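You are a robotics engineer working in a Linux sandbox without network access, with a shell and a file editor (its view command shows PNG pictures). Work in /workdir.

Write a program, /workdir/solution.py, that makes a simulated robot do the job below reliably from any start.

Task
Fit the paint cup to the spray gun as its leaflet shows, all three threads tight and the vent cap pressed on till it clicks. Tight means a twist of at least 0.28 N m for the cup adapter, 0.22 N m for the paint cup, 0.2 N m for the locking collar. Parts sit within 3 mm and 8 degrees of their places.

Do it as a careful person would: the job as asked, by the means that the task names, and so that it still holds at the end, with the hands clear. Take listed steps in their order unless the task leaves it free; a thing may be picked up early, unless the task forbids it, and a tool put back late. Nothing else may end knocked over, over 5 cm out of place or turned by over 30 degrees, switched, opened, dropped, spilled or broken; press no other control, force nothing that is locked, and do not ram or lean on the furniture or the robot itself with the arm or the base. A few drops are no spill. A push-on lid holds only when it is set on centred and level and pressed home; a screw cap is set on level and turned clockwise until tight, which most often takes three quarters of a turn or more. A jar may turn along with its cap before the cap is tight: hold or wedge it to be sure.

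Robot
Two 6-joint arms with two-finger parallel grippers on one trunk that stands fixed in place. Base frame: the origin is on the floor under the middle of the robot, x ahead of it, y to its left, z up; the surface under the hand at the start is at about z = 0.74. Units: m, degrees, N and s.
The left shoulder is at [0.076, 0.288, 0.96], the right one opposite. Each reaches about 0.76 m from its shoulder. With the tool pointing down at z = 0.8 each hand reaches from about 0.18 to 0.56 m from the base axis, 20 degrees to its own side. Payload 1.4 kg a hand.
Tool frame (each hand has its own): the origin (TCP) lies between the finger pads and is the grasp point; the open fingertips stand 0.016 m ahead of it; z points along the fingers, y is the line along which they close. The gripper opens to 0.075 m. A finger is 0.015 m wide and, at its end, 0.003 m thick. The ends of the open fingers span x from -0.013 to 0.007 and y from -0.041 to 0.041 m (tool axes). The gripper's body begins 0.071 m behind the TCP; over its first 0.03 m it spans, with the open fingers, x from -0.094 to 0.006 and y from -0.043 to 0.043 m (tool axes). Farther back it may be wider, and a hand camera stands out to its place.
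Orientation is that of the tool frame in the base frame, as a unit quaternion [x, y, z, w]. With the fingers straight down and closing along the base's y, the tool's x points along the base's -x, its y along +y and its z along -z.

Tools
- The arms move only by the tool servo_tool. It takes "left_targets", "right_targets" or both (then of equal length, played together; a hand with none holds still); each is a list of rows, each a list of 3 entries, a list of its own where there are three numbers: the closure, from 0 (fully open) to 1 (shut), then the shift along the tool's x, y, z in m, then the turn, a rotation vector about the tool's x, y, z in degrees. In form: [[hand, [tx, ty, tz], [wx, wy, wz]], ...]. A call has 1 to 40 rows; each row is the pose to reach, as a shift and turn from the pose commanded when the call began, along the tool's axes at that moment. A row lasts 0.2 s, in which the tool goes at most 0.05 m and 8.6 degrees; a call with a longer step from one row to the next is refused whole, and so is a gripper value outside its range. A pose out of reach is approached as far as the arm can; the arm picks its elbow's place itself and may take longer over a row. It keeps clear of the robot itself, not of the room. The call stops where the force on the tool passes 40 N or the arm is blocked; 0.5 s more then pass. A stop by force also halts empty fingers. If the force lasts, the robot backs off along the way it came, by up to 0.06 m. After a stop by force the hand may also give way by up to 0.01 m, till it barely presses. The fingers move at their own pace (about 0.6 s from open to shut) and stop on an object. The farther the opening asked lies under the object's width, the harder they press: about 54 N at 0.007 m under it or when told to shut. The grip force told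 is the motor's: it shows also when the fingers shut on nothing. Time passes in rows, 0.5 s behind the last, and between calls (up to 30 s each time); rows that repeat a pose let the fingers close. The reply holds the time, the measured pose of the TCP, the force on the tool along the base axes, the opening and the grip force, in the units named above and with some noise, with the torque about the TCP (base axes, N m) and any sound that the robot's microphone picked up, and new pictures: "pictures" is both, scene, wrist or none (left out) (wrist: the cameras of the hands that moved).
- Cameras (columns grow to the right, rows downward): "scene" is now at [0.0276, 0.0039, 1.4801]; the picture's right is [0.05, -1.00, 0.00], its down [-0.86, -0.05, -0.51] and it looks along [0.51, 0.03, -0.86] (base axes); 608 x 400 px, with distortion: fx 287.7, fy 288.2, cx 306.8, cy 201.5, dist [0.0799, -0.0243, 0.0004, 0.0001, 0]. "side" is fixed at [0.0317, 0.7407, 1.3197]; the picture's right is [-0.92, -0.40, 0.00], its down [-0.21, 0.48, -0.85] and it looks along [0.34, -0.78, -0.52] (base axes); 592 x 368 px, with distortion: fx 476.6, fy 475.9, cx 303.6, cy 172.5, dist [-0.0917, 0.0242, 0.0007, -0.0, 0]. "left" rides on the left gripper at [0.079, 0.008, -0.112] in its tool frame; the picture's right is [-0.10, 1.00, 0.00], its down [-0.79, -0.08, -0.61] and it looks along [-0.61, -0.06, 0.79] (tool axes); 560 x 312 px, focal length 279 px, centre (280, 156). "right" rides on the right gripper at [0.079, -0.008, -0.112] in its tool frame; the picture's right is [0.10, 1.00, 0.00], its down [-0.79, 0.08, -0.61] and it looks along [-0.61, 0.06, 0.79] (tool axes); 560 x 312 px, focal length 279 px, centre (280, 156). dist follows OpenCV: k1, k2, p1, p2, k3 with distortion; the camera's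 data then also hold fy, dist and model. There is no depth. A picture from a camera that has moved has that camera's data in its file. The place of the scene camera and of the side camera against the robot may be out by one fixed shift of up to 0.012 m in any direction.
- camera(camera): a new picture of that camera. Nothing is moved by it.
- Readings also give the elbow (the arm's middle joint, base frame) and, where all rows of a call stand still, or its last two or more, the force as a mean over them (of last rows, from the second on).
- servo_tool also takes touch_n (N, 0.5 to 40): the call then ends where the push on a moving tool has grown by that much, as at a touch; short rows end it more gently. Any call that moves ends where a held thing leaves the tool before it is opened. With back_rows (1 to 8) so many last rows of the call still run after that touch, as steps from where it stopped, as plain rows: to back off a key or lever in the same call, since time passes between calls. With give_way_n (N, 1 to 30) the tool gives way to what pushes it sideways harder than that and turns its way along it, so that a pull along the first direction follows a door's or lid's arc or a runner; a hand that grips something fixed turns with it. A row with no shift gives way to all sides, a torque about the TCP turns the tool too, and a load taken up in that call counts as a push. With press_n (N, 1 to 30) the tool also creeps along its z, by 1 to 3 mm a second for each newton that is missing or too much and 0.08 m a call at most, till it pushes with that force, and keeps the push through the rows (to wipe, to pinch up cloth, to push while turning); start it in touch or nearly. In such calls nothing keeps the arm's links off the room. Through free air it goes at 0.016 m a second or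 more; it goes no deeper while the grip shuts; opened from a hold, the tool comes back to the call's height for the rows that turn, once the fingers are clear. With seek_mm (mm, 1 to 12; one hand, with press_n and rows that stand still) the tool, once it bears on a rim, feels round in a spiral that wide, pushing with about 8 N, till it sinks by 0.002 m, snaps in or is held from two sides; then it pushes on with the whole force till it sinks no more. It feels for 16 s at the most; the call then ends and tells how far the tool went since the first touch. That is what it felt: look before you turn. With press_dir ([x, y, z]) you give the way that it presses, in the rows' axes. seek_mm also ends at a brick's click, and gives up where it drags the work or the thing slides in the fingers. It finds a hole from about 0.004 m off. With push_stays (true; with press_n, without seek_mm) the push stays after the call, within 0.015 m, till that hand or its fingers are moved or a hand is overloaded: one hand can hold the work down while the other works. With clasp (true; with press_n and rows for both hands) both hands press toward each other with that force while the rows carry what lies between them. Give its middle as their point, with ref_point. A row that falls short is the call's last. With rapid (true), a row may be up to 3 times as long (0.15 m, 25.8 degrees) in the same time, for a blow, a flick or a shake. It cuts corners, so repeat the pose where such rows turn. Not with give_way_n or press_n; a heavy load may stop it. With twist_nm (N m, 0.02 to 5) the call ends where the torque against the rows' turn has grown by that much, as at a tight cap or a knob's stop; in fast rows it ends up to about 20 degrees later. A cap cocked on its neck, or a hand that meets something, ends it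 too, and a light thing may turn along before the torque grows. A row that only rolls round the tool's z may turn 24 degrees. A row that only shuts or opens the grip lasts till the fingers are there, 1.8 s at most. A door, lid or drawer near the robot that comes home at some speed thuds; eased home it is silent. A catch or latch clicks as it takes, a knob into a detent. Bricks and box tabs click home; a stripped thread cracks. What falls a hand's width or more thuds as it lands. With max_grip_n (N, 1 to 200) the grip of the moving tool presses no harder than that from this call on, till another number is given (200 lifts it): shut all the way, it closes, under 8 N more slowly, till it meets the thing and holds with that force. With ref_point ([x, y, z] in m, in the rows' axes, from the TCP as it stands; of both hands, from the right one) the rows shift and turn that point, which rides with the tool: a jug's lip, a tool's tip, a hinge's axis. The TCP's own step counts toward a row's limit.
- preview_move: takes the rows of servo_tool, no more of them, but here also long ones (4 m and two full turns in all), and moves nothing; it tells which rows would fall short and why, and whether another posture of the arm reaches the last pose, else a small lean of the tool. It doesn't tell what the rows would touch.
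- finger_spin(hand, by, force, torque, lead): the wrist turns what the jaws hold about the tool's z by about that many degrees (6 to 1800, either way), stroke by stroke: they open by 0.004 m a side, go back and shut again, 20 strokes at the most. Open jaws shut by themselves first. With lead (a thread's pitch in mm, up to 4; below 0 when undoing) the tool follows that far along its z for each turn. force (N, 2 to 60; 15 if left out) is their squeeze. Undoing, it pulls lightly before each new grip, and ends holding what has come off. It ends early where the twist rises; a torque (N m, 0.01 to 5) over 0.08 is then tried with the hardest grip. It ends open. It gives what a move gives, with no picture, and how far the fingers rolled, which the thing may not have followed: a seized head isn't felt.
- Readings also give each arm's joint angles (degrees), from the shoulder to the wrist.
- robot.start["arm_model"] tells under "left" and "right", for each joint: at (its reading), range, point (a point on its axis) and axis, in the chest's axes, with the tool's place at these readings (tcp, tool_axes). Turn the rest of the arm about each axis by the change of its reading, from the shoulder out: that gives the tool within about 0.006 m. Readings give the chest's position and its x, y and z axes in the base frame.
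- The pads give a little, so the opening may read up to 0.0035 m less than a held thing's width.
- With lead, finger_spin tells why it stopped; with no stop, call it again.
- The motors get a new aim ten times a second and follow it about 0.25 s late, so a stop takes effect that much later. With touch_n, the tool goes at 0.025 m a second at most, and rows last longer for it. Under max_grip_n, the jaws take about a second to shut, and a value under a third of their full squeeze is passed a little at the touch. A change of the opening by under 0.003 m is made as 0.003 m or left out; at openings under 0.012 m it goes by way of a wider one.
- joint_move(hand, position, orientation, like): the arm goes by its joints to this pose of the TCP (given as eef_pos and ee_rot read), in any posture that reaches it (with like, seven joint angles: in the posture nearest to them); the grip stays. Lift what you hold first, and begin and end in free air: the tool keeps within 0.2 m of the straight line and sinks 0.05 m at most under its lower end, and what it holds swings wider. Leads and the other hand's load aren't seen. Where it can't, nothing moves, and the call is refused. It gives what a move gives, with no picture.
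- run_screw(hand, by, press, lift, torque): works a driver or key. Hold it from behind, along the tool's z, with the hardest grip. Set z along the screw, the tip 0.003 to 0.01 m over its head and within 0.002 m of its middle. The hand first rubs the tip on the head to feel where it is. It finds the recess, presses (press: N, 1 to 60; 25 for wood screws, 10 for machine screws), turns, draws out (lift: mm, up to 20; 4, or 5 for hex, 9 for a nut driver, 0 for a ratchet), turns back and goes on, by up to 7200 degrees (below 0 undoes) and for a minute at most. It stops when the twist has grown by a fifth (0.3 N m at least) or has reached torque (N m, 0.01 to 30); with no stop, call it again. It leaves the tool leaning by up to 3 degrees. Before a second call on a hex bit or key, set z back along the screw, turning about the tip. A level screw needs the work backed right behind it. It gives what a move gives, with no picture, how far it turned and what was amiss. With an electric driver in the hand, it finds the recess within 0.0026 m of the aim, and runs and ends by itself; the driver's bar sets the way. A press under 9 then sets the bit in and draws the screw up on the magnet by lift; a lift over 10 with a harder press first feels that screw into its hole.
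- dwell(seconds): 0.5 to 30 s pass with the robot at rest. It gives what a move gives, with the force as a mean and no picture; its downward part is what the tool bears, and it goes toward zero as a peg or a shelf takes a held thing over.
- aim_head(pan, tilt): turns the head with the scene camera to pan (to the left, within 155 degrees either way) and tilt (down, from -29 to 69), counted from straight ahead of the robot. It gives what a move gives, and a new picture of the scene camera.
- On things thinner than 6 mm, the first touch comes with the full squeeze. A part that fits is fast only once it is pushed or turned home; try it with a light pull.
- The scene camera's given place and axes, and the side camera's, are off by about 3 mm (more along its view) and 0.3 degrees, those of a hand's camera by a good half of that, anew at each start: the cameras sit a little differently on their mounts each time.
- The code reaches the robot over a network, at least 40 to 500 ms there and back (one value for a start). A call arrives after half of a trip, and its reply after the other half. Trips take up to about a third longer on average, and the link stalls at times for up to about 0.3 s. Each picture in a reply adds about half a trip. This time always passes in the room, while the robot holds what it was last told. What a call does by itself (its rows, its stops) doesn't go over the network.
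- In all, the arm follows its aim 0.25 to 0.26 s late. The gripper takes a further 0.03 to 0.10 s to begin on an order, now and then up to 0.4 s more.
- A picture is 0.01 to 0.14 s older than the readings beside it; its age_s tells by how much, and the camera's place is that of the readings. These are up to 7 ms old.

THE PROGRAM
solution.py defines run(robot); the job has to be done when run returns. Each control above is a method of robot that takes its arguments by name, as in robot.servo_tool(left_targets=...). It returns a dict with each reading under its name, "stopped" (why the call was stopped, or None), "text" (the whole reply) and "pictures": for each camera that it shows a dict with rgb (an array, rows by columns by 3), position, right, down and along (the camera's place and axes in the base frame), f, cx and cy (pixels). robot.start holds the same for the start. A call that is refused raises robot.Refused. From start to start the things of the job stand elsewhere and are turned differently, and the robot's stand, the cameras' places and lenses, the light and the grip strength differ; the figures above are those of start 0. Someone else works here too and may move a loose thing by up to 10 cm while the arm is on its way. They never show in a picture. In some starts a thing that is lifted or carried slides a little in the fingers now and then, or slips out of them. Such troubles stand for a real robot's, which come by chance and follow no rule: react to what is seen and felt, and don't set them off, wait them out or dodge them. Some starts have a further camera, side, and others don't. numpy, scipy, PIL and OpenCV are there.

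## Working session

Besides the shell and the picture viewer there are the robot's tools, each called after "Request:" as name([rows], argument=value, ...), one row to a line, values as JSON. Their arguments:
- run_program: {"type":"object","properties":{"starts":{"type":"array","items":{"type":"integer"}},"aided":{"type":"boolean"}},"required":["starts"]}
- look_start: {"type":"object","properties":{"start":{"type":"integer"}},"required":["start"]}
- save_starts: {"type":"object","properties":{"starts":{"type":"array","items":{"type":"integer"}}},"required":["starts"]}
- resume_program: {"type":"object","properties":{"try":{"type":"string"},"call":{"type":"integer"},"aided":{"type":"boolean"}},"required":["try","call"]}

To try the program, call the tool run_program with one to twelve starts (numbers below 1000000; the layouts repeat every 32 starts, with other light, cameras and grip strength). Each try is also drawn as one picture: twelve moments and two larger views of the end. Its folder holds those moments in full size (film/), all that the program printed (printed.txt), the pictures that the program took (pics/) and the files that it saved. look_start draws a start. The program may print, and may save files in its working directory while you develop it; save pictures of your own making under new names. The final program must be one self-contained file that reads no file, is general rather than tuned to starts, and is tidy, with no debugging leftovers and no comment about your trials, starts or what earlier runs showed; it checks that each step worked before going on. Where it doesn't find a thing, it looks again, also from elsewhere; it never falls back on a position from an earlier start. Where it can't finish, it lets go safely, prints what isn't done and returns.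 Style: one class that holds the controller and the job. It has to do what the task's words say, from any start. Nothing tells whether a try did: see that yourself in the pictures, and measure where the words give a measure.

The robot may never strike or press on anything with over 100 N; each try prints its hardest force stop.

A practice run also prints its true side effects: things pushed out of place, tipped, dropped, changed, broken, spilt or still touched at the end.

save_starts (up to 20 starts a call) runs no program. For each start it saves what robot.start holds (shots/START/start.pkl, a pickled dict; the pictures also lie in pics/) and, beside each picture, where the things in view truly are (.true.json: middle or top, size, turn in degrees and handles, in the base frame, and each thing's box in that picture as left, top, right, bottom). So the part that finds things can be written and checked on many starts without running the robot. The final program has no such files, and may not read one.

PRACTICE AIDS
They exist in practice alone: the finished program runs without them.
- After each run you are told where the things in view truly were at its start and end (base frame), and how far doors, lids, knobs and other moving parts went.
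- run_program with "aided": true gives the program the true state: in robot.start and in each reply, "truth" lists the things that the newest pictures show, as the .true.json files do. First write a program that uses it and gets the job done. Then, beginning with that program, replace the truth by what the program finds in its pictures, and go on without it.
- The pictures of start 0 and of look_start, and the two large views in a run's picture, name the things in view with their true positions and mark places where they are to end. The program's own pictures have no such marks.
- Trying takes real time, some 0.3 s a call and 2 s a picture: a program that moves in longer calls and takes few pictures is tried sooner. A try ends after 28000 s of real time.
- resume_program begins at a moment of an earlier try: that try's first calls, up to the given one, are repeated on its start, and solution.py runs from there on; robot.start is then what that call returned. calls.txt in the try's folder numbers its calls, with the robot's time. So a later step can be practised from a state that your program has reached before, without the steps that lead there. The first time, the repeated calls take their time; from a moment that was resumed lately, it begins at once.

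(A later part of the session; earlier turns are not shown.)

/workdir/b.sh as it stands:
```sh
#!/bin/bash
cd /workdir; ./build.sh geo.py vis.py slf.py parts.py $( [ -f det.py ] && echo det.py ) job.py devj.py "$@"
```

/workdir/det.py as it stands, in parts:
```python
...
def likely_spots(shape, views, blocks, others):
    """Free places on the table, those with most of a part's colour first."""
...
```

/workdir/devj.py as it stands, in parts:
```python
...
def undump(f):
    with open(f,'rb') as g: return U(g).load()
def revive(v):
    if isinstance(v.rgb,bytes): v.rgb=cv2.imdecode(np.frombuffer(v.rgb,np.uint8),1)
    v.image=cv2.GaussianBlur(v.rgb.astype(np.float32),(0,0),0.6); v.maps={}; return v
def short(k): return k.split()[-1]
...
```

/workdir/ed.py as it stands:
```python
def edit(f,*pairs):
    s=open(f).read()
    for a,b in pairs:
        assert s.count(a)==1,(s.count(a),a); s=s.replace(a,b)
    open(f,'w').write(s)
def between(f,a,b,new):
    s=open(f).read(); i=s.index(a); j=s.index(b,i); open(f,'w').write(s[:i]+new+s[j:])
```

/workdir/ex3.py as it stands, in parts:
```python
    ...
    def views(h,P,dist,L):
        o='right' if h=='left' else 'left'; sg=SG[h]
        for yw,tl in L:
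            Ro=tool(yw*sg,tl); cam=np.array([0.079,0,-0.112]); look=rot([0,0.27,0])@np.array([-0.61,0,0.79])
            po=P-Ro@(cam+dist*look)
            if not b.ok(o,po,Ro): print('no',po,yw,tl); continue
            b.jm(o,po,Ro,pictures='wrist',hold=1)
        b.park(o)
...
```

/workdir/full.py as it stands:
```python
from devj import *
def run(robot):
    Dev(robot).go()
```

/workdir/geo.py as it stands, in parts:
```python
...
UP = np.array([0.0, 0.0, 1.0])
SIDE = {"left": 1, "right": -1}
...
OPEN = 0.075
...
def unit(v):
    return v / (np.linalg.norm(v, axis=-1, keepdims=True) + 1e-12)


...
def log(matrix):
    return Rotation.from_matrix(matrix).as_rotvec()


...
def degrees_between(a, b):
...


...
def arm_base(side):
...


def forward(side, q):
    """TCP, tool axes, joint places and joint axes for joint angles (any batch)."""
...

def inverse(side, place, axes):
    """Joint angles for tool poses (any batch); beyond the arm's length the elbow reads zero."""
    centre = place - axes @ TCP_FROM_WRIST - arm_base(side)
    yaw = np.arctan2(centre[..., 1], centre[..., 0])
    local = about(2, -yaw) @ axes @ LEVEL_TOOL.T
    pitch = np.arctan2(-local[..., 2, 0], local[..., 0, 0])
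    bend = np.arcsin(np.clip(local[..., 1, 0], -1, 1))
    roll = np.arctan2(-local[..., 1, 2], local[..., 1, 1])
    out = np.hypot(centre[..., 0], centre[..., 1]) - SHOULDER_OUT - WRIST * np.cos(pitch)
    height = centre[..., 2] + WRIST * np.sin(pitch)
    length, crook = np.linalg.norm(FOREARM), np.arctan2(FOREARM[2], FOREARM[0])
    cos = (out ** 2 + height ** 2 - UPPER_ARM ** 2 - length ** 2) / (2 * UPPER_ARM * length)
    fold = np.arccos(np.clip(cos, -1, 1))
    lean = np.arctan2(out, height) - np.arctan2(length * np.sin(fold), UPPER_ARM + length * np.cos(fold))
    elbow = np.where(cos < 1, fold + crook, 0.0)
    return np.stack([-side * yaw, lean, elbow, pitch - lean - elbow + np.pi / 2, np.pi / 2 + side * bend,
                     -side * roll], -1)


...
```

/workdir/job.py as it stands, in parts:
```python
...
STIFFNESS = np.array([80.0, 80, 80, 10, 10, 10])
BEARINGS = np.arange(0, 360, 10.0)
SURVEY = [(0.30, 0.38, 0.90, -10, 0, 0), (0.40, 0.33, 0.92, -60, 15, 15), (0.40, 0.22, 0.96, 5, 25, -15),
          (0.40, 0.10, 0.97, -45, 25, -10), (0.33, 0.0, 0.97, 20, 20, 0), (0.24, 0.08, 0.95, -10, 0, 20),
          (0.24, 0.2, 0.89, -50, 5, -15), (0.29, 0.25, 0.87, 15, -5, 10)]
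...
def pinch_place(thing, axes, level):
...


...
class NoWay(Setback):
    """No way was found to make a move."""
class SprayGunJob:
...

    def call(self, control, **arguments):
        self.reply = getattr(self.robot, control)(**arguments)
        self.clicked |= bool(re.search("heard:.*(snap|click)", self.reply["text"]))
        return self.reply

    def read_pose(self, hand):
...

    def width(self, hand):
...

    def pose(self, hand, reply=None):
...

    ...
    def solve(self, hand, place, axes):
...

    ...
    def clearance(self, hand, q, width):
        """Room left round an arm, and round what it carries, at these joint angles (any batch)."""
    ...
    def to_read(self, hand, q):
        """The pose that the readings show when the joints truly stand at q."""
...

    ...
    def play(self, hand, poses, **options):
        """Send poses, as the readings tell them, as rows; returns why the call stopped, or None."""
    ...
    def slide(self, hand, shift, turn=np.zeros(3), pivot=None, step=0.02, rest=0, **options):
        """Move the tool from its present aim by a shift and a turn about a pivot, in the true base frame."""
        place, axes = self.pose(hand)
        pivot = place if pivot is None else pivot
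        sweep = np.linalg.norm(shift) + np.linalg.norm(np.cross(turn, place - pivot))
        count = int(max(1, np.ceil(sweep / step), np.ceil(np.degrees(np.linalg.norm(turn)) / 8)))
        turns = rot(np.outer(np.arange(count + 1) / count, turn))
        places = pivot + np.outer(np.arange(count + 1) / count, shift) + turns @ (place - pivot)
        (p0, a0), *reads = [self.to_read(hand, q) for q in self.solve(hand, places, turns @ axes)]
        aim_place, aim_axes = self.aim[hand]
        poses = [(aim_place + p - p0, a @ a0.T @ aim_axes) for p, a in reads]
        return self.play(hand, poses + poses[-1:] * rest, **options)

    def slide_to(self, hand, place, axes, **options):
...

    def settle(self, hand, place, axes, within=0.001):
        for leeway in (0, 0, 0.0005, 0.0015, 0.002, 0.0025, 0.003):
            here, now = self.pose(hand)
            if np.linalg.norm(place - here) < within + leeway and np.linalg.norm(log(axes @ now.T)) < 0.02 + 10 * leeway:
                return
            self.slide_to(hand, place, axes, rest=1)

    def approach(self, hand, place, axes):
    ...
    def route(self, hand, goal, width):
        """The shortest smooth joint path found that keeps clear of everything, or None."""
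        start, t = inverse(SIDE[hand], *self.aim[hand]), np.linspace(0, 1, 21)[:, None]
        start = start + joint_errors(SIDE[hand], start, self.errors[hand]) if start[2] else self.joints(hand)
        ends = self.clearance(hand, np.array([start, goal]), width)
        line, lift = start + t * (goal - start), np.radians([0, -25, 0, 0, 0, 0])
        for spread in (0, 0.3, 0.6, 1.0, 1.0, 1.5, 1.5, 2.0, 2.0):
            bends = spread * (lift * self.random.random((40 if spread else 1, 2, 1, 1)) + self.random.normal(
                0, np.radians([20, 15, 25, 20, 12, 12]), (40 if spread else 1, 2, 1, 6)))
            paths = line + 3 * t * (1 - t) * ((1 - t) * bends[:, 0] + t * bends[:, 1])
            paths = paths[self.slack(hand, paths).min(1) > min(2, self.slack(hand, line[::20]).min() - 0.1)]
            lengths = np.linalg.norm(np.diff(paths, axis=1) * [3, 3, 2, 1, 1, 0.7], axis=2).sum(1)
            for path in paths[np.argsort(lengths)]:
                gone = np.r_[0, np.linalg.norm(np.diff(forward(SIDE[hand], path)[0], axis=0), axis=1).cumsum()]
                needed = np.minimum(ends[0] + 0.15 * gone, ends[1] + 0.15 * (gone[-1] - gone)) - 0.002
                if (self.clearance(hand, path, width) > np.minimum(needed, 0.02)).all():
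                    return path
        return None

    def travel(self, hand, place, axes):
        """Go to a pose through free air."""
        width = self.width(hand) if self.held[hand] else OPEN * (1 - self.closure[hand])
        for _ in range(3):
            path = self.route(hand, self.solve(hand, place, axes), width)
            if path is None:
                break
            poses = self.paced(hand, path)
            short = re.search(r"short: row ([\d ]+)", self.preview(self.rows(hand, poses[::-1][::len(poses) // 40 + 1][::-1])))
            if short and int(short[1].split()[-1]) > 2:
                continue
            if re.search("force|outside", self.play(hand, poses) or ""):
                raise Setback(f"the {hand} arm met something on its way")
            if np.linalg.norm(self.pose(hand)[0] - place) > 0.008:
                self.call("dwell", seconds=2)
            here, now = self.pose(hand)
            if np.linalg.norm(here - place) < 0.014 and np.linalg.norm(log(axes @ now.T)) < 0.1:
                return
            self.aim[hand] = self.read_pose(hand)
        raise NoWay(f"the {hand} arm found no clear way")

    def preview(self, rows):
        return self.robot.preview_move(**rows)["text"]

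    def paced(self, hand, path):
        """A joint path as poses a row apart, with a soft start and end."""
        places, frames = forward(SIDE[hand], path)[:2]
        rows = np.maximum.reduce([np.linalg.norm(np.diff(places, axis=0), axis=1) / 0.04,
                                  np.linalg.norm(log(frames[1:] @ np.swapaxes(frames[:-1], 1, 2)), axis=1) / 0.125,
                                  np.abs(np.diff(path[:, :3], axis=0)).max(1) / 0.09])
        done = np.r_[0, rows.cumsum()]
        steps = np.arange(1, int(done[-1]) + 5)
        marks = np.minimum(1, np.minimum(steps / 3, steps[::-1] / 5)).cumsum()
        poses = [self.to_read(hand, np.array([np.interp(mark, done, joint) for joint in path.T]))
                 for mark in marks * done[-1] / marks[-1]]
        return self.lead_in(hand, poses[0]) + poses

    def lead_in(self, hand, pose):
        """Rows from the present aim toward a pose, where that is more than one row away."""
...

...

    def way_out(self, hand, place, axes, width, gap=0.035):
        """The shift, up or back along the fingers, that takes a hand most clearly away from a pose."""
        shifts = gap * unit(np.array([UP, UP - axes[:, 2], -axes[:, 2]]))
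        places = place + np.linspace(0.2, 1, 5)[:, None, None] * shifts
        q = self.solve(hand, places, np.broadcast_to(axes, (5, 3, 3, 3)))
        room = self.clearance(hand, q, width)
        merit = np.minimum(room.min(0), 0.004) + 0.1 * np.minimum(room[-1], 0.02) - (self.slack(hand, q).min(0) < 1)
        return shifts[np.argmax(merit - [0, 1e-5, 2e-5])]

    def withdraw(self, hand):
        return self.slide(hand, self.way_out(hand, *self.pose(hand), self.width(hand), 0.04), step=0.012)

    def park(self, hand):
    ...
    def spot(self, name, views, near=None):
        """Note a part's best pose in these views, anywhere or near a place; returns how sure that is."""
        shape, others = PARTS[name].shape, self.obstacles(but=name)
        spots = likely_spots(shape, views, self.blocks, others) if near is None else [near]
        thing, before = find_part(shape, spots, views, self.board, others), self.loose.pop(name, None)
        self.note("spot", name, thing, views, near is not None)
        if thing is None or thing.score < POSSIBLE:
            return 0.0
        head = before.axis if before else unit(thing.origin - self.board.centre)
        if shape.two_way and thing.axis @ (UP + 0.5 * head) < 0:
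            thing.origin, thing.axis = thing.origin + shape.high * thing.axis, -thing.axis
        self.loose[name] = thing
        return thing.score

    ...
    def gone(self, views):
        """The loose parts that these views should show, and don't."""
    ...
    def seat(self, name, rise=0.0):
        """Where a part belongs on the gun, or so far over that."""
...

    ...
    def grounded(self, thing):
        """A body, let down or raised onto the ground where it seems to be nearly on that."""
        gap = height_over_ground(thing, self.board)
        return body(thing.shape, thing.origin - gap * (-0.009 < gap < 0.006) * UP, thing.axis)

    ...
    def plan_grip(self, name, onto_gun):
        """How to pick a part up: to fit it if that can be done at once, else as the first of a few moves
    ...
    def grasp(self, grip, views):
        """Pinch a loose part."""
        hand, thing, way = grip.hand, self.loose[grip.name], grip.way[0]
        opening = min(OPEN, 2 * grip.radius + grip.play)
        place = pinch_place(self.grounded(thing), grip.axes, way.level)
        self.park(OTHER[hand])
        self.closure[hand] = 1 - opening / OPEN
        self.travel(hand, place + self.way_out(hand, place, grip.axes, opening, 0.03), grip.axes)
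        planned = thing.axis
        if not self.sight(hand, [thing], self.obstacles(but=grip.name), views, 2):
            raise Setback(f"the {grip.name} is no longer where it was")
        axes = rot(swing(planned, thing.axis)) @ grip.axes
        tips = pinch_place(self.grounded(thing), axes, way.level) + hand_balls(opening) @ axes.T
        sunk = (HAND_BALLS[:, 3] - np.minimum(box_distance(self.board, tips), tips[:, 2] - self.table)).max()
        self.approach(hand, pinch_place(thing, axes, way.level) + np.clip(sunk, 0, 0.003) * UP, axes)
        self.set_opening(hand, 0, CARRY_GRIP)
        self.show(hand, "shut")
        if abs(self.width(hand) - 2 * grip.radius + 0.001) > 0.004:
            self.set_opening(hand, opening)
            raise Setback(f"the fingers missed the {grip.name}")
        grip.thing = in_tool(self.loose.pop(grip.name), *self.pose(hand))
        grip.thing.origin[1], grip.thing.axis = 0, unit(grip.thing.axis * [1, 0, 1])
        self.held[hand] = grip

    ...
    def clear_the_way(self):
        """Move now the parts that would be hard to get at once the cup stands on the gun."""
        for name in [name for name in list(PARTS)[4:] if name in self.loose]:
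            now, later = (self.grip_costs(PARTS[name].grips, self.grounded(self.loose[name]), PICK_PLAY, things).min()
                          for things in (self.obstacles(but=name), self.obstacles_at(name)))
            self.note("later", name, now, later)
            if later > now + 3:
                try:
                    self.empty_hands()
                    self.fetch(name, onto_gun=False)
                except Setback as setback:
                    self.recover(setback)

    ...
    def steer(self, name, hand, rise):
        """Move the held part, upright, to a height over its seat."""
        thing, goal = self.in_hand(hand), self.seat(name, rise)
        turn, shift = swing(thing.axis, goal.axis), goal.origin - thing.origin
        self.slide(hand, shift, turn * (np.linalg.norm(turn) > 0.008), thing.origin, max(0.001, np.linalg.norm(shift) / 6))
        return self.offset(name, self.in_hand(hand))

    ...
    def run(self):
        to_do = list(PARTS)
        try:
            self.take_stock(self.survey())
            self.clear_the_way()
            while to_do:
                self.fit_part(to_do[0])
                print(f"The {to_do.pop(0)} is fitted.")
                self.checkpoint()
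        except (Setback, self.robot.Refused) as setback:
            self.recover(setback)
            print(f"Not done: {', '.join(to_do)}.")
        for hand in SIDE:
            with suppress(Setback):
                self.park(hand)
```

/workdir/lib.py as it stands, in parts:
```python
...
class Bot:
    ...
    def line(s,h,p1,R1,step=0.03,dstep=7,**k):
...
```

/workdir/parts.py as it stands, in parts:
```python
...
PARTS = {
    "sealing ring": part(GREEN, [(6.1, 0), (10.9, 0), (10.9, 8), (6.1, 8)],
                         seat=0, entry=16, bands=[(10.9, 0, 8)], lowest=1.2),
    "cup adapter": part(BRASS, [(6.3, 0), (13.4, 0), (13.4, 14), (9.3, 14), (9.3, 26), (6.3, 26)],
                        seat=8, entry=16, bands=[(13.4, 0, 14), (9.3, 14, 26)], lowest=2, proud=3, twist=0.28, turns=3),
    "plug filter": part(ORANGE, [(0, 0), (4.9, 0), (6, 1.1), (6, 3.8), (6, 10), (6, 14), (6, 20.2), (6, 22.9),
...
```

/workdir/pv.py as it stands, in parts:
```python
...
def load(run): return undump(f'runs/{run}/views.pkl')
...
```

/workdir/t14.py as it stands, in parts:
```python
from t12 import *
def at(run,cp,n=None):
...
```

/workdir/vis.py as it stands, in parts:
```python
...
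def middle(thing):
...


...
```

```bash
cd /workdir && cat > tmp/e42.py <<'E'
from ed import *
edit('job.py',
('''    def call(self, control, **arguments):
        self.reply = getattr(self.robot, control)(**arguments)
''','''    def ask(self, control, **arguments):
        try:
            return getattr(self.robot, control)(**arguments)
        except self.robot.Refused as refusal:
            raise NoWay(f"the robot refused a move ({refusal})") from None

    def call(self, control, **arguments):
        self.reply = self.ask(control, **arguments)
'''),
('''        return self.robot.preview_move(**rows)["text"]''','''        return self.ask("preview_move", **rows)["text"]'''),
("except (Setback, self.robot.Refused) as setback:","except Setback as setback:"),
('''        """Move the tool from its present aim by a shift and a turn about a pivot, in the true base frame."""''',
 '''        """Move the tool from its present aim by a shift and a turn about a pivot, in the true base frame,
        as far as the arm reaches; returns why it stopped short, or None."""'''),
('''        (p0, a0), *reads = [self.to_read(hand, q) for q in self.solve(hand, places, turns @ axes)]
        aim_place, aim_axes = self.aim[hand]
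        poses = [(aim_place + p - p0, a @ a0.T @ aim_axes) for p, a in reads]
        return self.play(hand, poses + poses[-1:] * rest, **options)
''','''        path = self.solve(hand, places, turns @ axes)
        slack = np.minimum.accumulate(self.slack(hand, path))
        (p0, a0), *reads = [self.to_read(hand, q) for q in path[slack > min(-5, slack[0] - 1)]]
        aim_place, aim_axes = self.aim[hand]
        poses = [(aim_place + p - p0, a @ a0.T @ aim_axes) for p, a in reads]
        return self.play(hand, poses + poses[-1:] * rest, **options) or (TOO_FAR if len(poses) < count else None)
'''),
('''        for leeway in (0, 0, 0.0005, 0.0015, 0.002, 0.0025, 0.003):
            here, now = self.pose(hand)
            if np.linalg.norm(place - here) < within + leeway and np.linalg.norm(log(axes @ now.T)) < 0.02 + 10 * leeway:
                return
            self.slide_to(hand, place, axes, rest=1)
''','''        """Correct the aim until the tool is at a pose; where it bears on something instead, ease off again."""
        lead, twist = self.aim[hand][0] - self.read_pose(hand)[0], self.aim[hand][1] @ self.read_pose(hand)[1].T
        for tries, leeway in enumerate((0, 0, 0.0005, 0.0015, 0.002, 0.0025, 0.003)):
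            here, now = self.pose(hand)
            eased = self.read_pose(hand)[0] + lead, twist @ self.read_pose(hand)[1]
            back = eased[0] - self.aim[hand][0]
            if np.linalg.norm(back) > 0.008 and self.reply[hand + "_ft_force"] @ unit(back) > 3.5:
                self.play(hand, self.lead_in(hand, eased) + [eased])
                return
            if np.linalg.norm(place - here) < within + leeway and np.linalg.norm(log(axes @ now.T)) < 0.02 + 10 * leeway:
                return
            self.slide_to(hand, place, axes, rest=1 + tries)
'''),
("np.linspace(0, 1, 21)[:, None]\n        start = start","np.sin(np.linspace(0, np.pi / 2, 61)[:, None]) ** 2\n        start = start"),
("self.slack(hand, line[::20]).min()","self.slack(hand, line[[0, -1]]).min()"),
('''                gone = np.r_[0, np.linalg.norm(np.diff(forward(SIDE[hand], path)[0], axis=0), axis=1).cumsum()]
                needed = np.minimum(ends[0] + 0.15 * gone, ends[1] + 0.15 * (gone[-1] - gone)) - 0.002
                if (self.clearance(hand, path, width) > np.minimum(needed, 0.02)).all():
                    return path
''','''                gone = np.r_[0, ([1, 0.04] @ tool_steps(SIDE[hand], path)).cumsum()]
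                needed = np.minimum(ends[0] + 0.15 * gone, ends[1] + 0.15 * (gone[-1] - gone)).clip(max=0.022) - 0.002
                if all((self.clearance(hand, path[::every], width) > needed[::every]).all() for every in (4, 1)):
                    return path
'''),
("poses = self.paced(hand, path)","poses = self.paced(hand, path, self.clearance(hand, path[1:], width))"),
('''    def paced(self, hand, path):
        """A joint path as poses a row apart, with a soft start and end."""
        places, frames = forward(SIDE[hand], path)[:2]
        rows = np.maximum.reduce([np.linalg.norm(np.diff(places, axis=0), axis=1) / 0.04,
                                  np.linalg.norm(log(frames[1:] @ np.swapaxes(frames[:-1], 1, 2)), axis=1) / 0.125,
                                  np.abs(np.diff(path[:, :3], axis=0)).max(1) / 0.09])
''','''    def paced(self, hand, path, room):
        """A joint path as poses a row apart, with a soft start and end, and slower where there is little room."""
        shifts, turns = tool_steps(SIDE[hand], path)
        rows = np.maximum.reduce([shifts / np.clip(room, 0.015, 0.04), turns / 0.125,
                                  np.abs(np.diff(path[:, :3], axis=0)).max(1) / 0.09])
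'''),
('''    def way_out(self, hand, place, axes, width, gap=0.035):
        """The shift, up or back along the fingers, that takes a hand most clearly away from a pose."""
        shifts = gap * unit(np.array([UP, UP - axes[:, 2], -axes[:, 2]]))
        places = place + np.linspace(0.2, 1, 5)[:, None, None] * shifts
        q = self.solve(hand, places, np.broadcast_to(axes, (5, 3, 3, 3)))
        room = self.clearance(hand, q, width)
        merit = np.minimum(room.min(0), 0.004) + 0.1 * np.minimum(room[-1], 0.02) - (self.slack(hand, q).min(0) < 1)
        return shifts[np.argmax(merit - [0, 1e-5, 2e-5])]

    def withdraw(self, hand):
        return self.slide(hand, self.way_out(hand, *self.pose(hand), self.width(hand), 0.04), step=0.012)
''','''    def way_out(self, hand, place, axes, width):
        """The shift, upward or back along the fingers, that takes a hand most safely from a pose to free air."""
        inward, lengths = unit((arm_base(SIDE[hand]) - place) * [1, 1, 0]), 0.0075 * np.arange(1, 11)[:, None]
        shifts = lengths[..., None] * unit(np.array([UP, UP - axes[:, 2], -axes[:, 2], UP + 0.4 * inward]))
        q = self.solve(hand, place + shifts, np.broadcast_to(axes, (10, 4, 3, 3)))
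        room = self.clearance(hand, q, width)
        merit = (np.minimum.accumulate(room).clip(max=0.004) + 0.1 * room.clip(max=0.018) - 0.005 * np.abs(lengths - 0.03)
                 - (np.minimum.accumulate(self.slack(hand, q)) < 1) - [0, 1e-5, 2e-5, 3e-4])
        return shifts.reshape(-1, 3)[merit.argmax()]

    def withdraw(self, hand):
        return self.slide(hand, self.way_out(hand, *self.pose(hand), self.width(hand)), step=0.012)
'''),
("self.way_out(hand, place, grip.axes, opening, 0.03)","self.way_out(hand, place, grip.axes, opening)"),
("(-0.009 < gap < 0.006)","(-0.009 < gap < 0.012)"),
('''        spots = likely_spots(shape, views, self.blocks, others) if near is None else [near]
''','''        spots = likely_spots(shape, views, self.blocks, others)
        if near is not None:
            spots = [near] + [spot for spot in spots if np.linalg.norm(spot - near) < 0.06][:4]
'''),
('''        self.slide(hand, shift, turn * (np.linalg.norm(turn) > 0.008), thing.origin, max(0.001, np.linalg.norm(shift) / 6))
''','''        step = max(0.001, np.linalg.norm(shift) / 6)
        if self.slide(hand, shift, turn * (np.linalg.norm(turn) > 0.008), thing.origin, step) == TOO_FAR:
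            raise NoWay(f"the {name} cannot be held upright over the gun in this grip")
'''),
("BEARINGS = np.arange(0, 360, 10.0)\n","BEARINGS = np.arange(0, 360, 10.0)\nTOO_FAR = \"beyond the arm's reach\"\n"),
)
edit('geo.py',('''def inverse(side, place, axes):''','''def tool_steps(side, path):
    """How far the tool shifts and turns from each point of a joint path to the next."""
    places, axes = forward(side, path)[:2]
    return np.linalg.norm([np.diff(places, axis=0), log(axes[1:] @ np.swapaxes(axes[:-1], 1, 2))], axis=2)


def inverse(side, place, axes):'''))
E
python tmp/e42.py 2>&1 | tail -3; ls tmp/ed.py ed.py; grep -n "way_out\|def peaks" -A0 job.py det.py
```

```text
ed.py
job.py:339:    def way_out(self, hand, place, axes, width):
--
job.py:350:        return self.slide(hand, self.way_out(hand, *self.pose(hand), self.width(hand)), step=0.012)
--
job.py:649:        self.travel(hand, place + self.way_out(hand, place, grip.axes, opening), grip.axes)
--
job.py:948:        self.travel(hand, place + self.way_out(hand, place, axes, OPEN * (1 - self.closure[hand])), axes)
--
det.py:29:def peaks(points, scores, radius, count):ls: cannot access 'tmp/ed.py': No such file or directory
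```

```bash
cd /workdir && cat > a3.py <<'E'
from t14 import *
run='026_start270'; j=at(run,453,464); C=pickle.load(open(f'runs/{run}/calls.pkl','rb'))
j.reply=C[460][2]; j.aim=dict(C[462][3]); N=[]; j.note=lambda *a:N.append(a)
g=j.plan_grip('paint cup',True); t=j.loose['paint cup']; op=min(OPEN,2*g.radius+g.play)
place=pinch_place(j.grounded(t),g.axes,g.way[0].level); w=j.way_out(g.hand,place,g.axes,op); print(g.hand,g.way,'way',w*1000,'room',j.clearance(g.hand,j.solve(g.hand,place+w,g.axes),op))
for k in range(4):
    t0=time.time(); path=j.route(g.hand,j.solve(g.hand,place+w,g.axes),op); room=j.clearance(g.hand,path,op); P=j.paced(g.hand,path,room[1:]); print('t %.2f'%(time.time()-t0),len(P),room.min()*1000,np.linalg.norm(np.diff([p for p,a in P],axis=0),axis=1)*1000)
# ways out for all parts in a few scenes
for run in ('026_start273','026_start268','026_start280'):
    cp=min(int(f[2:-4]) for f in os.listdir(f'runs/{run}') if f.startswith('cp')); j=at(run,cp); out=[]
    for k in PARTS:
        try: g=j.plan_grip(k,True)
        except NoWay: out.append(short(k)+' noway'); continue
        t=j.loose[k]; op=min(OPEN,2*g.radius+g.play); place=pinch_place(j.grounded(t),g.axes,g.way[0].level); w=j.way_out(g.hand,place,g.axes,op)
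        out.append(f"{short(k)} p{g.way.pitch[0]} {np.round(w*1000).astype(int)} r{j.clearance(g.hand,j.solve(g.hand,place+w,g.axes),op)*1000:.0f}")
        del j.loose[k]; j.stack.append(j.seat(k))
    print(run,' | '.join(out))
E
python a3.py
cat > a4.py <<'E'
from t14 import *
run='026_start268'; vs=[revive(v) for v in undump(f'runs/{run}/views.pkl') if v.n in (777,780)]; j=at(run,757,777); j.note=lambda *a:print(a[0],a[2].score,middle(a[2])*1000,degrees_between(a[2].axis,UP))
t0=time.time(); j.spot('paint strainer',vs,middle(j.loose['paint strainer'])); print(time.time()-t0)
E
python a4.py
```

```text
left [(0., 25, 0., 0.,  True)] way [-10.4  19.1  47.8] room 0.018246613413095473
t 0.28 21 18.201829835772514 [11.6 15.1 12.4  9.9  7.7  5.9  4.3  3.   2.1  2.2  3.2  4.6  6.3  8.3 10.5 13.2 12.8 11.1  7.1  3.4]
t 0.11 20 18.100539192557335 [7.  8.9 7.3 6.2 5.4 4.7 4.2 3.8 3.5 3.4 3.6 4.3 5.2 6.3 7.7 7.2 6.1 4.4 2.3]
t 0.10 20 18.244408041238785 [7.5 9.5 7.6 6.  4.8 4.2 3.9 4.  4.3 4.7 5.2 5.7 6.2 6.8 7.6 6.6 5.3 3.7 1.9]
t 0.23 21 18.246613413095474 [13.1 17.3 14.5 11.6  8.9  6.4  4.2  3.   3.3  4.7  6.4  7.9  9.4 10.7 11.8 12.6 10.5  7.9  5.2  2.6]
026_start273 ring p45 [ 0  0 30] r26 | adapter p10 [ 0  0 37] r21 | filter p0 [ 0  0 60] r14 | cup p15 [ 0  0 52] r19 | liner p30 [0 0 7] r-62 | strainer p25 [ 0  0 22] r16 | lid p50 [ 0  0 30] r22 | collar p30 [ 0  0 30] r19 | cap p30 [ 0  0 30] r30
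026_start268 ring p35 [ 0  0 52] r19 | adapter p55 [ 0  0 30] r19 | filter p30 [ 0  0 30] r24 | cup p30 [ 0  0 52] r22 | liner p60 [ 0  0 45] r18 | strainer p50 [ 0  0 30] r29 | lid p50 [ 0  0 30] r24 | collar p40 [ 0  0 30] r19 | cap p50 [ 0  0 30] r27
026_start280 ring p35 [ 0  0 30] r25 | adapter p50 [14 -8 34] r20 | filter p50 [ 0  0 30] r19 | cup p10 [ 0  0 52] r23 | liner p60 [ 3 -6  4] r-39 | strainer p50 [11  6 27] r21 | lid p50 [ 0  0 30] r23 | collar p20 [ 0  0 30] r20 | cap p50 [  8 -10  27] r25
spot 0.8483897565289051 [ 488.2 -316.9  739.6] 0.2098090591784767
3.662260055541992
```

```bash
cd /workdir && cp job.py old/job_027.py && ./b.sh full.py
```

```text
(no output)
```

Request:
run_program(starts=[270,273,268,288,292,293,297,303,306,309,311,317], aided=true)

```text
start 270: the program ran to its end; ended at 1713 s after 1121 calls; force stops 0; side effects: none; picture: runs/027_start270/film.png
truly, at the start (base frame, m): sealing ring middle [0.513, 0.119, 0.75], turned 47.0 degrees; plug filter middle [0.248, 0.144, 0.761], turned 63.0 degrees; cup liner middle [0.447, 0.071, 0.771], turned -19.0 degrees; paint strainer middle [0.273, -0.296, 0.757], turned -16.0 degrees; cup lid middle [0.482, -0.345, 0.763], turned -96.0 degrees; cup adapter middle [0.233, -0.163, 0.757], turned -122.0 degrees; paint cup middle [0.259, 0.297, 0.78], turned 19.0 degrees; locking collar middle [0.322, -0.188, 0.767], turned 165.0 degrees; vent cap middle [0.341, -0.386, 0.756], turned 83.0 degrees; spray gun middle [0.397, -0.064, 0.817], turned -90.0 degrees; gun parts board middle [0.377, -0.047, 0.791], turned -90.0 degrees
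truly, at the end (base frame, m): sealing ring middle [0.397, -0.047, 0.867], turned -2.0 degrees; plug filter middle [0.397, -0.048, 0.897], turned 31.0 degrees; cup liner middle [0.397, -0.047, 0.933], turned -67.0 degrees; paint strainer middle [0.397, -0.047, 0.955], turned 105.0 degrees; cup lid middle [0.397, -0.046, 0.972], turned -54.0 degrees; cup adapter middle [0.397, -0.047, 0.884], turned -64.0 degrees; paint cup middle [0.397, -0.047, 0.916], turned 35.0 degrees; locking collar middle [0.397, -0.047, 0.954], turned -175.0 degrees; vent cap middle [0.397, -0.046, 0.986], turned 145.0 degrees; spray gun middle [0.397, -0.065, 0.817], turned -90.0 degrees; gun parts board middle [0.377, -0.047, 0.791], turned -90.0 degrees; spray gun leaflet middle [0.658, -0.123, 0.873], turned -95.0 degrees
The sealing ring is fitted.
The cup adapter is fitted.
The plug filter is fitted.
The paint cup is fitted.
The cup liner is fitted.
The paint strainer is fitted.
The cup lid is fitted.
The locking collar is fitted.
The vent cap is fitted.

start 273: the program ran to its end; ended at 1943 s after 1103 calls; force stops 0; side effects: none; picture: runs/027_start273/film.png
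truly, at the start (base frame, m): sealing ring middle [0.436, 0.088, 0.753], turned 172.0 degrees; plug filter middle [0.489, 0.049, 0.761], turned -112.0 degrees; cup liner middle [0.363, 0.064, 0.771], turned 128.0 degrees; paint strainer middle [0.542, -0.015, 0.757], turned -141.0 degrees; cup lid middle [0.509, -0.252, 0.763], turned -92.0 degrees; cup adapter middle [0.547, 0.197, 0.762], turned -173.0 degrees; paint cup middle [0.37, -0.117, 0.78], turned -79.0 degrees; locking collar middle [0.535, -0.164, 0.767], turned -105.0 degrees; vent cap middle [0.287, -0.06, 0.747], turned -111.0 degrees; spray gun middle [0.447, -0.014, 0.817], turned -90.0 degrees; gun parts board middle [0.427, 0.003, 0.791], turned -90.0 degrees; spray gun leaflet middle [0.711, -0.004, 0.873], turned -96.0 degrees
truly, at the end (base frame, m): sealing ring middle [0.45, 0.0, 0.867], turned -149.0 degrees; plug filter middle [0.45, 0.0, 0.897], turned -57.0 degrees; cup liner middle [0.45, 0.0, 0.933], turned 136.0 degrees; paint strainer middle [0.45, 0.0, 0.955], turned 169.0 degrees; cup lid middle [0.451, 0.001, 0.972], turned -134.0 degrees; cup adapter middle [0.45, 0.0, 0.884], turned 79.0 degrees; paint cup middle [0.45, 0.0, 0.916], turned -154.0 degrees; locking collar middle [0.45, 0.0, 0.954], turned -56.0 degrees; vent cap middle [0.451, 0.001, 0.986], turned 88.0 degrees; spray gun middle [0.45, -0.018, 0.817], turned -90.0 degrees; gun parts board middle [0.43, 0.0, 0.791], turned -90.0 degrees
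The sealing ring is fitted.
The cup adapter is fitted.
The plug filter is fitted.
The paint cup is fitted.
The cup liner is fitted.
The paint strainer is fitted.
The cup lid is fitted.
The locking collar is fitted.
Setback: the fingers missed the vent cap.
Setback: the fingers missed the vent cap.
Setback: the fingers missed the vent cap.
Setback: the fingers missed the vent cap.
The vent cap is fitted.

start 268: the program ran to its end; ended at 1743 s after 1099 calls; force stops 0; side effects: none; picture: runs/027_start268/film.png
truly, at the start (base frame, m): sealing ring middle [0.398, -0.038, 0.753], turned 30.0 degrees; plug filter middle [0.511, 0.296, 0.761], turned 100.0 degrees; cup liner middle [0.635, 0.024, 0.771], turned 131.0 degrees; paint strainer middle [0.475, -0.295, 0.757], turned -65.0 degrees; cup lid middle [0.406, -0.183, 0.763], turned 178.0 degrees; cup adapter middle [0.673, 0.245, 0.757], turned 58.0 degrees; paint cup middle [0.504, 0.375, 0.78], turned 140.0 degrees; locking collar middle [0.435, 0.079, 0.767], turned 87.0 degrees; vent cap middle [0.538, -0.215, 0.756], turned 111.0 degrees; gun parts board middle [0.527, 0.053, 0.791], turned -90.0 degrees; spray gun middle [0.547, 0.036, 0.817], turned -90.0 degrees
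truly, at the end (base frame, m): sealing ring middle [0.548, 0.053, 0.867], turned -6.0 degrees; plug filter middle [0.548, 0.053, 0.897], turned 34.0 degrees; cup liner middle [0.548, 0.053, 0.933], turned 87.0 degrees; paint strainer middle [0.548, 0.054, 0.955], turned -26.0 degrees; cup lid middle [0.548, 0.054, 0.972], turned -123.0 degrees; cup adapter middle [0.548, 0.054, 0.884], turned -1.0 degrees; paint cup middle [0.548, 0.054, 0.916], turned 104.0 degrees; locking collar middle [0.548, 0.054, 0.954], turned 55.0 degrees; vent cap middle [0.548, 0.054, 0.986], turned 101.0 degrees; spray gun middle [0.547, 0.036, 0.817], turned -90.0 degrees; gun parts board middle [0.527, 0.053, 0.791], turned -90.0 degrees
The sealing ring is fitted.
The cup adapter is fitted.
The plug filter is fitted.
The paint cup is fitted.
Setback: the cup liner is no longer where it was.
The cup liner is fitted.
The paint strainer is fitted.
The cup lid is fitted.
The locking collar is fitted.
The vent cap is fitted.

start 288: the program ran to its end; ended at 1601 s after 1011 calls; force stops 0; side effects: none; picture: runs/027_start288/film.png
truly, at the start (base frame, m): sealing ring middle [0.29, 0.251, 0.749], turned 40.0 degrees; plug filter middle [0.33, 0.12, 0.761], turned -85.0 degrees; cup liner middle [0.452, 0.273, 0.771], turned -126.0 degrees; paint strainer middle [0.389, -0.105, 0.757], turned -171.0 degrees; cup lid middle [0.539, -0.361, 0.763], turned 162.0 degrees; cup adapter middle [0.538, 0.262, 0.762], turned 148.0 degrees; paint cup middle [0.542, 0.11, 0.78], turned 45.0 degrees; locking collar middle [0.377, -0.265, 0.767], turned 24.0 degrees; vent cap middle [0.568, -0.122, 0.751], turned -69.0 degrees; spray gun middle [0.447, -0.064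, 0.817], turned -90.0 degrees; gun parts board middle [0.427, -0.047, 0.791], turned -90.0 degrees; spray gun leaflet middle [0.698, -0.136, 0.873], turned -88.0 degrees
truly, at the end (base frame, m): sealing ring middle [0.447, -0.047, 0.867], turned -69.0 degrees; plug filter middle [0.447, -0.047, 0.897], turned -107.0 degrees; cup liner middle [0.447, -0.046, 0.933], turned 164.0 degrees; paint strainer middle [0.447, -0.046, 0.955], turned 126.0 degrees; cup lid middle [0.448, -0.046, 0.972], turned 136.0 degrees; cup adapter middle [0.447, -0.047, 0.884], turned 115.0 degrees; paint cup middle [0.447, -0.047, 0.916], turned 21.0 degrees; locking collar middle [0.447, -0.047, 0.954], turned 74.0 degrees; vent cap middle [0.448, -0.046, 0.986], turned -46.0 degrees; spray gun middle [0.447, -0.064, 0.817], turned -90.0 degrees; gun parts board middle [0.427, -0.047, 0.791], turned -90.0 degrees
The sealing ring is fitted.
The cup adapter is fitted.
The plug filter is fitted.
The paint cup is fitted.
The cup liner is fitted.
The paint strainer is fitted.
The cup lid is fitted.
The locking collar is fitted.
The vent cap is fitted.

start 292: the program ran to its end; ended at 1968 s after 1107 calls; force stops 0; side effects: none; picture: runs/027_start292/film.png
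truly, at the start (base frame, m): sealing ring middle [0.463, 0.169, 0.753], turned -56.0 degrees; plug filter middle [0.289, 0.086, 0.761], turned 178.0 degrees; cup liner middle [0.337, 0.351, 0.771], turned 131.0 degrees; paint strainer middle [0.499, -0.193, 0.757], turned -7.0 degrees; cup lid middle [0.33, -0.093, 0.763], turned 57.0 degrees; cup adapter middle [0.395, 0.147, 0.762], turned 95.0 degrees; paint cup middle [0.251, 0.025, 0.78], turned -136.0 degrees; locking collar middle [0.496, -0.101, 0.767], turned -81.0 degrees; vent cap middle [0.46, -0.274, 0.756], turned 125.0 degrees; spray gun middle [0.397, 0.036, 0.817], turned -90.0 degrees; gun parts board middle [0.377, 0.053, 0.791], turned -90.0 degrees; spray gun leaflet middle [0.661, 0.047, 0.873], turned -91.0 degrees
truly, at the end (base frame, m): sealing ring middle [0.398, 0.053, 0.867], turned 1.0 degrees; plug filter middle [0.398, 0.054, 0.897], turned 67.0 degrees; cup liner middle [0.398, 0.054, 0.933], turned 111.0 degrees; paint strainer middle [0.398, 0.054, 0.955], turned -18.0 degrees; cup lid middle [0.398, 0.054, 0.972], turned 0.0 degrees; cup adapter middle [0.397, 0.054, 0.884], turned 94.0 degrees; paint cup middle [0.397, 0.054, 0.916], turned -40.0 degrees; locking collar middle [0.397, 0.054, 0.954], turned -52.0 degrees; vent cap middle [0.398, 0.054, 0.986], turned 142.0 degrees; spray gun middle [0.397, 0.036, 0.817], turned -90.0 degrees; gun parts board middle [0.377, 0.053, 0.791], turned -90.0 degrees
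The sealing ring is fitted.
The cup adapter is fitted.
The plug filter is fitted.
The paint cup is fitted.
The cup liner is fitted.
The paint strainer is fitted.
The cup lid is fitted.
The locking collar is fitted.
The vent cap is fitted.

start 293: the program ran to its end; ended at 1803 s after 1201 calls; force stops 0; side effects: none; picture: runs/027_start293/film.png
truly, at the start (base frame, m): sealing ring middle [0.463, 0.211, 0.753], turned -108.0 degrees; plug filter middle [0.523, 0.427, 0.761], turned -97.0 degrees; cup liner middle [0.467, 0.47, 0.767], turned -146.0 degrees; paint strainer middle [0.567, -0.257, 0.754], turned 16.0 degrees; cup lid middle [0.58, -0.029, 0.763], turned 118.0 degrees; cup adapter middle [0.424, 0.357, 0.762], turned 100.0 degrees; paint cup middle [0.647, 0.068, 0.767], turned -147.0 degrees; locking collar middle [0.417, 0.062, 0.767], turned -149.0 degrees; vent cap middle [0.425, -0.098, 0.756], turned 2.0 degrees; spray gun middle [0.497, 0.086, 0.817], turned -90.0 degrees; gun parts board middle [0.477, 0.103, 0.791], turned -90.0 degrees
truly, at the end (base frame, m): sealing ring middle [0.497, 0.103, 0.867], turned -69.0 degrees; plug filter middle [0.497, 0.104, 0.897], turned -88.0 degrees; cup liner middle [0.498, 0.103, 0.933], turned -156.0 degrees; paint strainer middle [0.497, 0.104, 0.955], turned 140.0 degrees; cup lid middle [0.498, 0.104, 0.972], turned 117.0 degrees; cup adapter middle [0.497, 0.104, 0.884], turned 22.0 degrees; paint cup middle [0.497, 0.104, 0.916], turned 178.0 degrees; locking collar middle [0.497, 0.104, 0.954], turned 163.0 degrees; vent cap middle [0.498, 0.104, 0.986], turned -67.0 degrees; spray gun middle [0.497, 0.086, 0.817], turned -90.0 degrees; gun parts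 board middle [0.477, 0.103, 0.791], turned -90.0 degrees
The sealing ring is fitted.
The cup adapter is fitted.
The plug filter is fitted.
The paint cup is fitted.
Setback: the cup liner slipped out of the fingers.
The cup liner is fitted.
The paint strainer is fitted.
The cup lid is fitted.
The locking collar is fitted.
The vent cap is fitted.

start 297: the program ran to its end; ended at 1574 s after 1032 calls; force stops 0; side effects: none; picture: runs/027_start297/film.png
truly, at the start (base frame, m): sealing ring middle [0.428, 0.366, 0.744], turned 52.0 degrees; plug filter middle [0.523, 0.124, 0.746], turned 111.0 degrees; cup liner middle [0.323, 0.15, 0.771], turned 166.0 degrees; paint strainer middle [0.239, -0.325, 0.755], turned 64.0 degrees; cup lid middle [0.326, -0.311, 0.763], turned -134.0 degrees; cup adapter middle [0.481, 0.274, 0.762], turned -174.0 degrees; paint cup middle [0.3, 0.035, 0.78], turned 54.0 degrees; locking collar middle [0.473, -0.34, 0.767], turned 24.0 degrees; vent cap middle [0.336, -0.084, 0.756], turned -157.0 degrees; spray gun middle [0.397, -0.014, 0.817], turned -90.0 degrees; gun parts board middle [0.377, 0.003, 0.791], turned -90.0 degrees; spray gun leaflet middle [0.633, 0.038, 0.873], turned -89.0 degrees
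truly, at the end (base frame, m): sealing ring middle [0.397, 0.003, 0.867], turned -148.0 degrees; plug filter middle [0.396, 0.003, 0.897], turned 64.0 degrees; cup liner middle [0.397, 0.003, 0.933], turned 143.0 degrees; paint strainer middle [0.397, 0.004, 0.955], turned -140.0 degrees; cup lid middle [0.398, 0.004, 0.972], turned -147.0 degrees; cup adapter middle [0.397, 0.004, 0.884], turned 121.0 degrees; paint cup middle [0.397, 0.004, 0.916], turned 137.0 degrees; locking collar middle [0.397, 0.004, 0.954], turned 53.0 degrees; vent cap middle [0.398, 0.004, 0.986], turned -156.0 degrees; spray gun middle [0.397, -0.014, 0.817], turned -90.0 degrees; gun parts board middle [0.377, 0.003, 0.791], turned -90.0 degrees
The sealing ring is fitted.
The cup adapter is fitted.
The plug filter is fitted.
The paint cup is fitted.
The cup liner is fitted.
The paint strainer is fitted.
The cup lid is fitted.
The locking collar is fitted.
The vent cap is fitted.

start 303: the program ran to its end; ended at 2007 s after 1076 calls; force stops 0; side effects: none; picture: runs/027_start303/film.png
truly, at the start (base frame, m): sealing ring middle [0.579, 0.019, 0.753], turned 113.0 degrees; plug filter middle [0.334, 0.321, 0.752], turned 28.0 degrees; cup liner middle [0.402, 0.379, 0.771], turned 18.0 degrees; paint strainer middle [0.602, -0.166, 0.757], turned -115.0 degrees; cup lid middle [0.417, 0.058, 0.763], turned 164.0 degrees; cup adapter middle [0.427, 0.251, 0.762], turned -80.0 degrees; paint cup middle [0.565, 0.197, 0.78], turned 164.0 degrees; locking collar middle [0.368, -0.221, 0.767], turned 88.0 degrees; vent cap middle [0.579, 0.134, 0.756], turned -5.0 degrees; spray gun middle [0.497, 0.086, 0.817], turned -90.0 degrees; gun parts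 board middle [0.477, 0.103, 0.791], turned -90.0 degrees
truly, at the end (base frame, m): sealing ring middle [0.497, 0.104, 0.867], turned 82.0 degrees; plug filter middle [0.497, 0.103, 0.897], turned 4.0 degrees; cup liner middle [0.497, 0.104, 0.933], turned -21.0 degrees; paint strainer middle [0.498, 0.104, 0.955], turned -118.0 degrees; cup lid middle [0.498, 0.103, 0.972], turned 73.0 degrees; cup adapter middle [0.497, 0.104, 0.884], turned -145.0 degrees; paint cup middle [0.497, 0.104, 0.916], turned 129.0 degrees; locking collar middle [0.497, 0.104, 0.954], turned 137.0 degrees; vent cap middle [0.498, 0.103, 0.987], turned 34.0 degrees; spray gun middle [0.497, 0.086, 0.817], turned -90.0 degrees; gun parts board middle [0.477, 0.103, 0.791], turned -90.0 degrees
The sealing ring is fitted.
The cup adapter is fitted.
The plug filter is fitted.
The paint cup is fitted.
The cup liner is fitted.
The paint strainer is fitted.
Setback: the cup lid slipped out of the fingers.
The cup lid is fitted.
The locking collar is fitted.
The vent cap is fitted.

start 306: the program ran to its end; ended at 1811 s after 1114 calls; force stops 0; side effects: none; picture: runs/027_start306/film.png
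truly, at the start (base frame, m): sealing ring middle [0.37, -0.028, 0.753], turned -24.0 degrees; plug filter middle [0.515, 0.161, 0.761], turned 20.0 degrees; cup liner middle [0.444, 0.126, 0.771], turned 86.0 degrees; paint strainer middle [0.356, -0.342, 0.757], turned 59.0 degrees; cup lid middle [0.333, -0.26, 0.759], turned -108.0 degrees; cup adapter middle [0.604, 0.073, 0.762], turned -29.0 degrees; paint cup middle [0.349, 0.228, 0.78], turned -173.0 degrees; locking collar middle [0.572, -0.12, 0.767], turned -16.0 degrees; vent cap middle [0.557, -0.035, 0.756], turned 40.0 degrees; spray gun middle [0.497, -0.014, 0.817], turned -90.0 degrees; gun parts board middle [0.477, 0.003, 0.791], turned -90.0 degrees; spray gun leaflet middle [0.745, 0.082, 0.873], turned -90.0 degrees
truly, at the end (base frame, m): sealing ring middle [0.498, 0.004, 0.867], turned 13.0 degrees; plug filter middle [0.497, 0.003, 0.897], turned 4.0 degrees; cup liner middle [0.497, 0.003, 0.933], turned 34.0 degrees; paint strainer middle [0.498, 0.003, 0.955], turned 150.0 degrees; cup lid middle [0.498, 0.004, 0.972], turned -148.0 degrees; cup adapter middle [0.497, 0.003, 0.884], turned -92.0 degrees; paint cup middle [0.497, 0.003, 0.916], turned 143.0 degrees; locking collar middle [0.497, 0.003, 0.954], turned -17.0 degrees; vent cap middle [0.498, 0.004, 0.986], turned 72.0 degrees; spray gun middle [0.497, -0.014, 0.817], turned -90.0 degrees; gun parts board middle [0.477, 0.003, 0.791], turned -90.0 degrees
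The sealing ring is fitted.
The cup adapter is fitted.
The plug filter is fitted.
The paint cup is fitted.
The cup liner is fitted.
The paint strainer is fitted.
The cup lid is fitted.
The locking collar is fitted.
The vent cap is fitted.

start 309: the program ran to its end; ended at 1969 s after 1279 calls; force stops 0; side effects: none; picture: runs/027_start309/film.png
truly, at the start (base frame, m): sealing ring middle [0.429, -0.062, 0.753], turned -111.0 degrees; plug filter middle [0.509, 0.335, 0.761], turned 51.0 degrees; cup liner middle [0.433, 0.241, 0.771], turned 129.0 degrees; paint strainer middle [0.614, -0.04, 0.757], turned -151.0 degrees; cup lid middle [0.499, -0.288, 0.763], turned -70.0 degrees; cup adapter middle [0.448, -0.015, 0.762], turned 78.0 degrees; paint cup middle [0.567, -0.154, 0.78], turned -30.0 degrees; locking collar middle [0.603, -0.313, 0.767], turned -163.0 degrees; vent cap middle [0.518, -0.362, 0.75], turned 0.0 degrees; gun parts board middle [0.527, 0.003, 0.791], turned -90.0 degrees; spray gun middle [0.547, -0.014, 0.817], turned -90.0 degrees
truly, at the end (base frame, m): sealing ring middle [0.547, 0.003, 0.867], turned -161.0 degrees; plug filter middle [0.547, 0.003, 0.897], turned 49.0 degrees; cup liner middle [0.547, 0.004, 0.933], turned 72.0 degrees; paint strainer middle [0.547, 0.004, 0.955], turned -37.0 degrees; cup lid middle [0.547, 0.004, 0.972], turned -68.0 degrees; cup adapter middle [0.547, 0.004, 0.884], turned 0.0 degrees; paint cup middle [0.547, 0.004, 0.916], turned -4.0 degrees; locking collar middle [0.547, 0.004, 0.954], turned -144.0 degrees; vent cap middle [0.547, 0.004, 0.986], turned 79.0 degrees; spray gun middle [0.547, -0.014, 0.817], turned -90.0 degrees
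The sealing ring is fitted.
The cup adapter is fitted.
The plug filter is fitted.
The paint cup is fitted.
The cup liner is fitted.
The paint strainer is fitted.
The cup lid is fitted.
The locking collar is fitted.
The vent cap is fitted.

start 311: the program ran to its end; ended at 2190 s after 1374 calls; force stops 0; side effects: none; picture: runs/027_start311/film.png
truly, at the start (base frame, m): sealing ring middle [0.542, 0.016, 0.753], turned 132.0 degrees; plug filter middle [0.375, 0.125, 0.761], turned -20.0 degrees; cup liner middle [0.392, 0.346, 0.771], turned 112.0 degrees; paint strainer middle [0.505, -0.213, 0.757], turned -125.0 degrees; cup lid middle [0.421, -0.269, 0.763], turned -13.0 degrees; cup adapter middle [0.486, 0.16, 0.762], turned 46.0 degrees; paint cup middle [0.38, -0.038, 0.78], turned -125.0 degrees; locking collar middle [0.303, -0.025, 0.767], turned -179.0 degrees; vent cap middle [0.333, -0.331, 0.747], turned -43.0 degrees; spray gun middle [0.447, 0.036, 0.817], turned -90.0 degrees; gun parts board middle [0.427, 0.053, 0.791], turned -90.0 degrees; spray gun leaflet middle [0.706, -0.045, 0.873], turned -81.0 degrees
truly, at the end (base frame, m): sealing ring middle [0.446, 0.054, 0.867], turned 179.0 degrees; plug filter middle [0.447, 0.054, 0.897], turned -106.0 degrees; cup liner middle [0.447, 0.054, 0.933], turned 67.0 degrees; paint strainer middle [0.447, 0.054, 0.955], turned -139.0 degrees; cup lid middle [0.447, 0.054, 0.972], turned 5.0 degrees; cup adapter middle [0.447, 0.054, 0.884], turned -53.0 degrees; paint cup middle [0.447, 0.054, 0.916], turned 172.0 degrees; locking collar middle [0.447, 0.054, 0.954], turned -90.0 degrees; vent cap middle [0.447, 0.054, 0.986], turned 62.0 degrees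; spray gun middle [0.447, 0.037, 0.817], turned -90.0 degrees; gun parts board middle [0.426, 0.054, 0.791], turned -90.0 degrees
The sealing ring is fitted.
The cup adapter is fitted.
The plug filter is fitted.
The paint cup is fitted.
The cup liner is fitted.
The paint strainer is fitted.
The cup lid is fitted.
The locking collar is fitted.
Setback: the vent cap does not slip onto its mate.
Setback: the left hand did not get to its place.
The vent cap is fitted.

start 317: the program ran to its end; ended at 1649 s after 989 calls; force stops 0; side effects: none; picture: runs/027_start317/film.png
truly, at the start (base frame, m): sealing ring middle [0.45, -0.149, 0.753], turned 51.0 degrees; plug filter middle [0.366, 0.082, 0.761], turned 113.0 degrees; cup liner middle [0.384, -0.01, 0.771], turned 35.0 degrees; paint strainer middle [0.407, -0.21, 0.757], turned -23.0 degrees; cup lid middle [0.593, -0.028, 0.763], turned -21.0 degrees; cup adapter middle [0.356, 0.153, 0.762], turned 66.0 degrees; paint cup middle [0.672, 0.287, 0.766], turned 95.0 degrees; locking collar middle [0.476, -0.331, 0.767], turned -166.0 degrees; vent cap middle [0.551, -0.344, 0.756], turned -113.0 degrees; spray gun middle [0.497, -0.014, 0.817], turned -90.0 degrees; gun parts board middle [0.477, 0.003, 0.791], turned -90.0 degrees
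truly, at the end (base frame, m): sealing ring middle [0.498, 0.003, 0.867], turned 40.0 degrees; plug filter middle [0.497, 0.002, 0.897], turned 112.0 degrees; cup liner middle [0.498, 0.003, 0.933], turned 55.0 degrees; paint strainer middle [0.497, 0.003, 0.955], turned 9.0 degrees; cup lid middle [0.497, 0.003, 0.972], turned -59.0 degrees; cup adapter middle [0.497, 0.003, 0.884], turned 86.0 degrees; paint cup middle [0.497, 0.003, 0.916], turned -28.0 degrees; locking collar middle [0.497, 0.003, 0.954], turned -145.0 degrees; vent cap middle [0.498, 0.003, 0.987], turned -84.0 degrees; spray gun middle [0.497, -0.015, 0.817], turned -90.0 degrees; gun parts board middle [0.477, 0.003, 0.791], turned -90.0 degrees
The sealing ring is fitted.
Setback: the cup adapter is no longer where it was.
The cup adapter is fitted.
The plug filter is fitted.
The paint cup is fitted.
The cup liner is fitted.
The paint strainer is fitted.
The cup lid is fitted.
The locking collar is fitted.
The vent cap is fitted.
```

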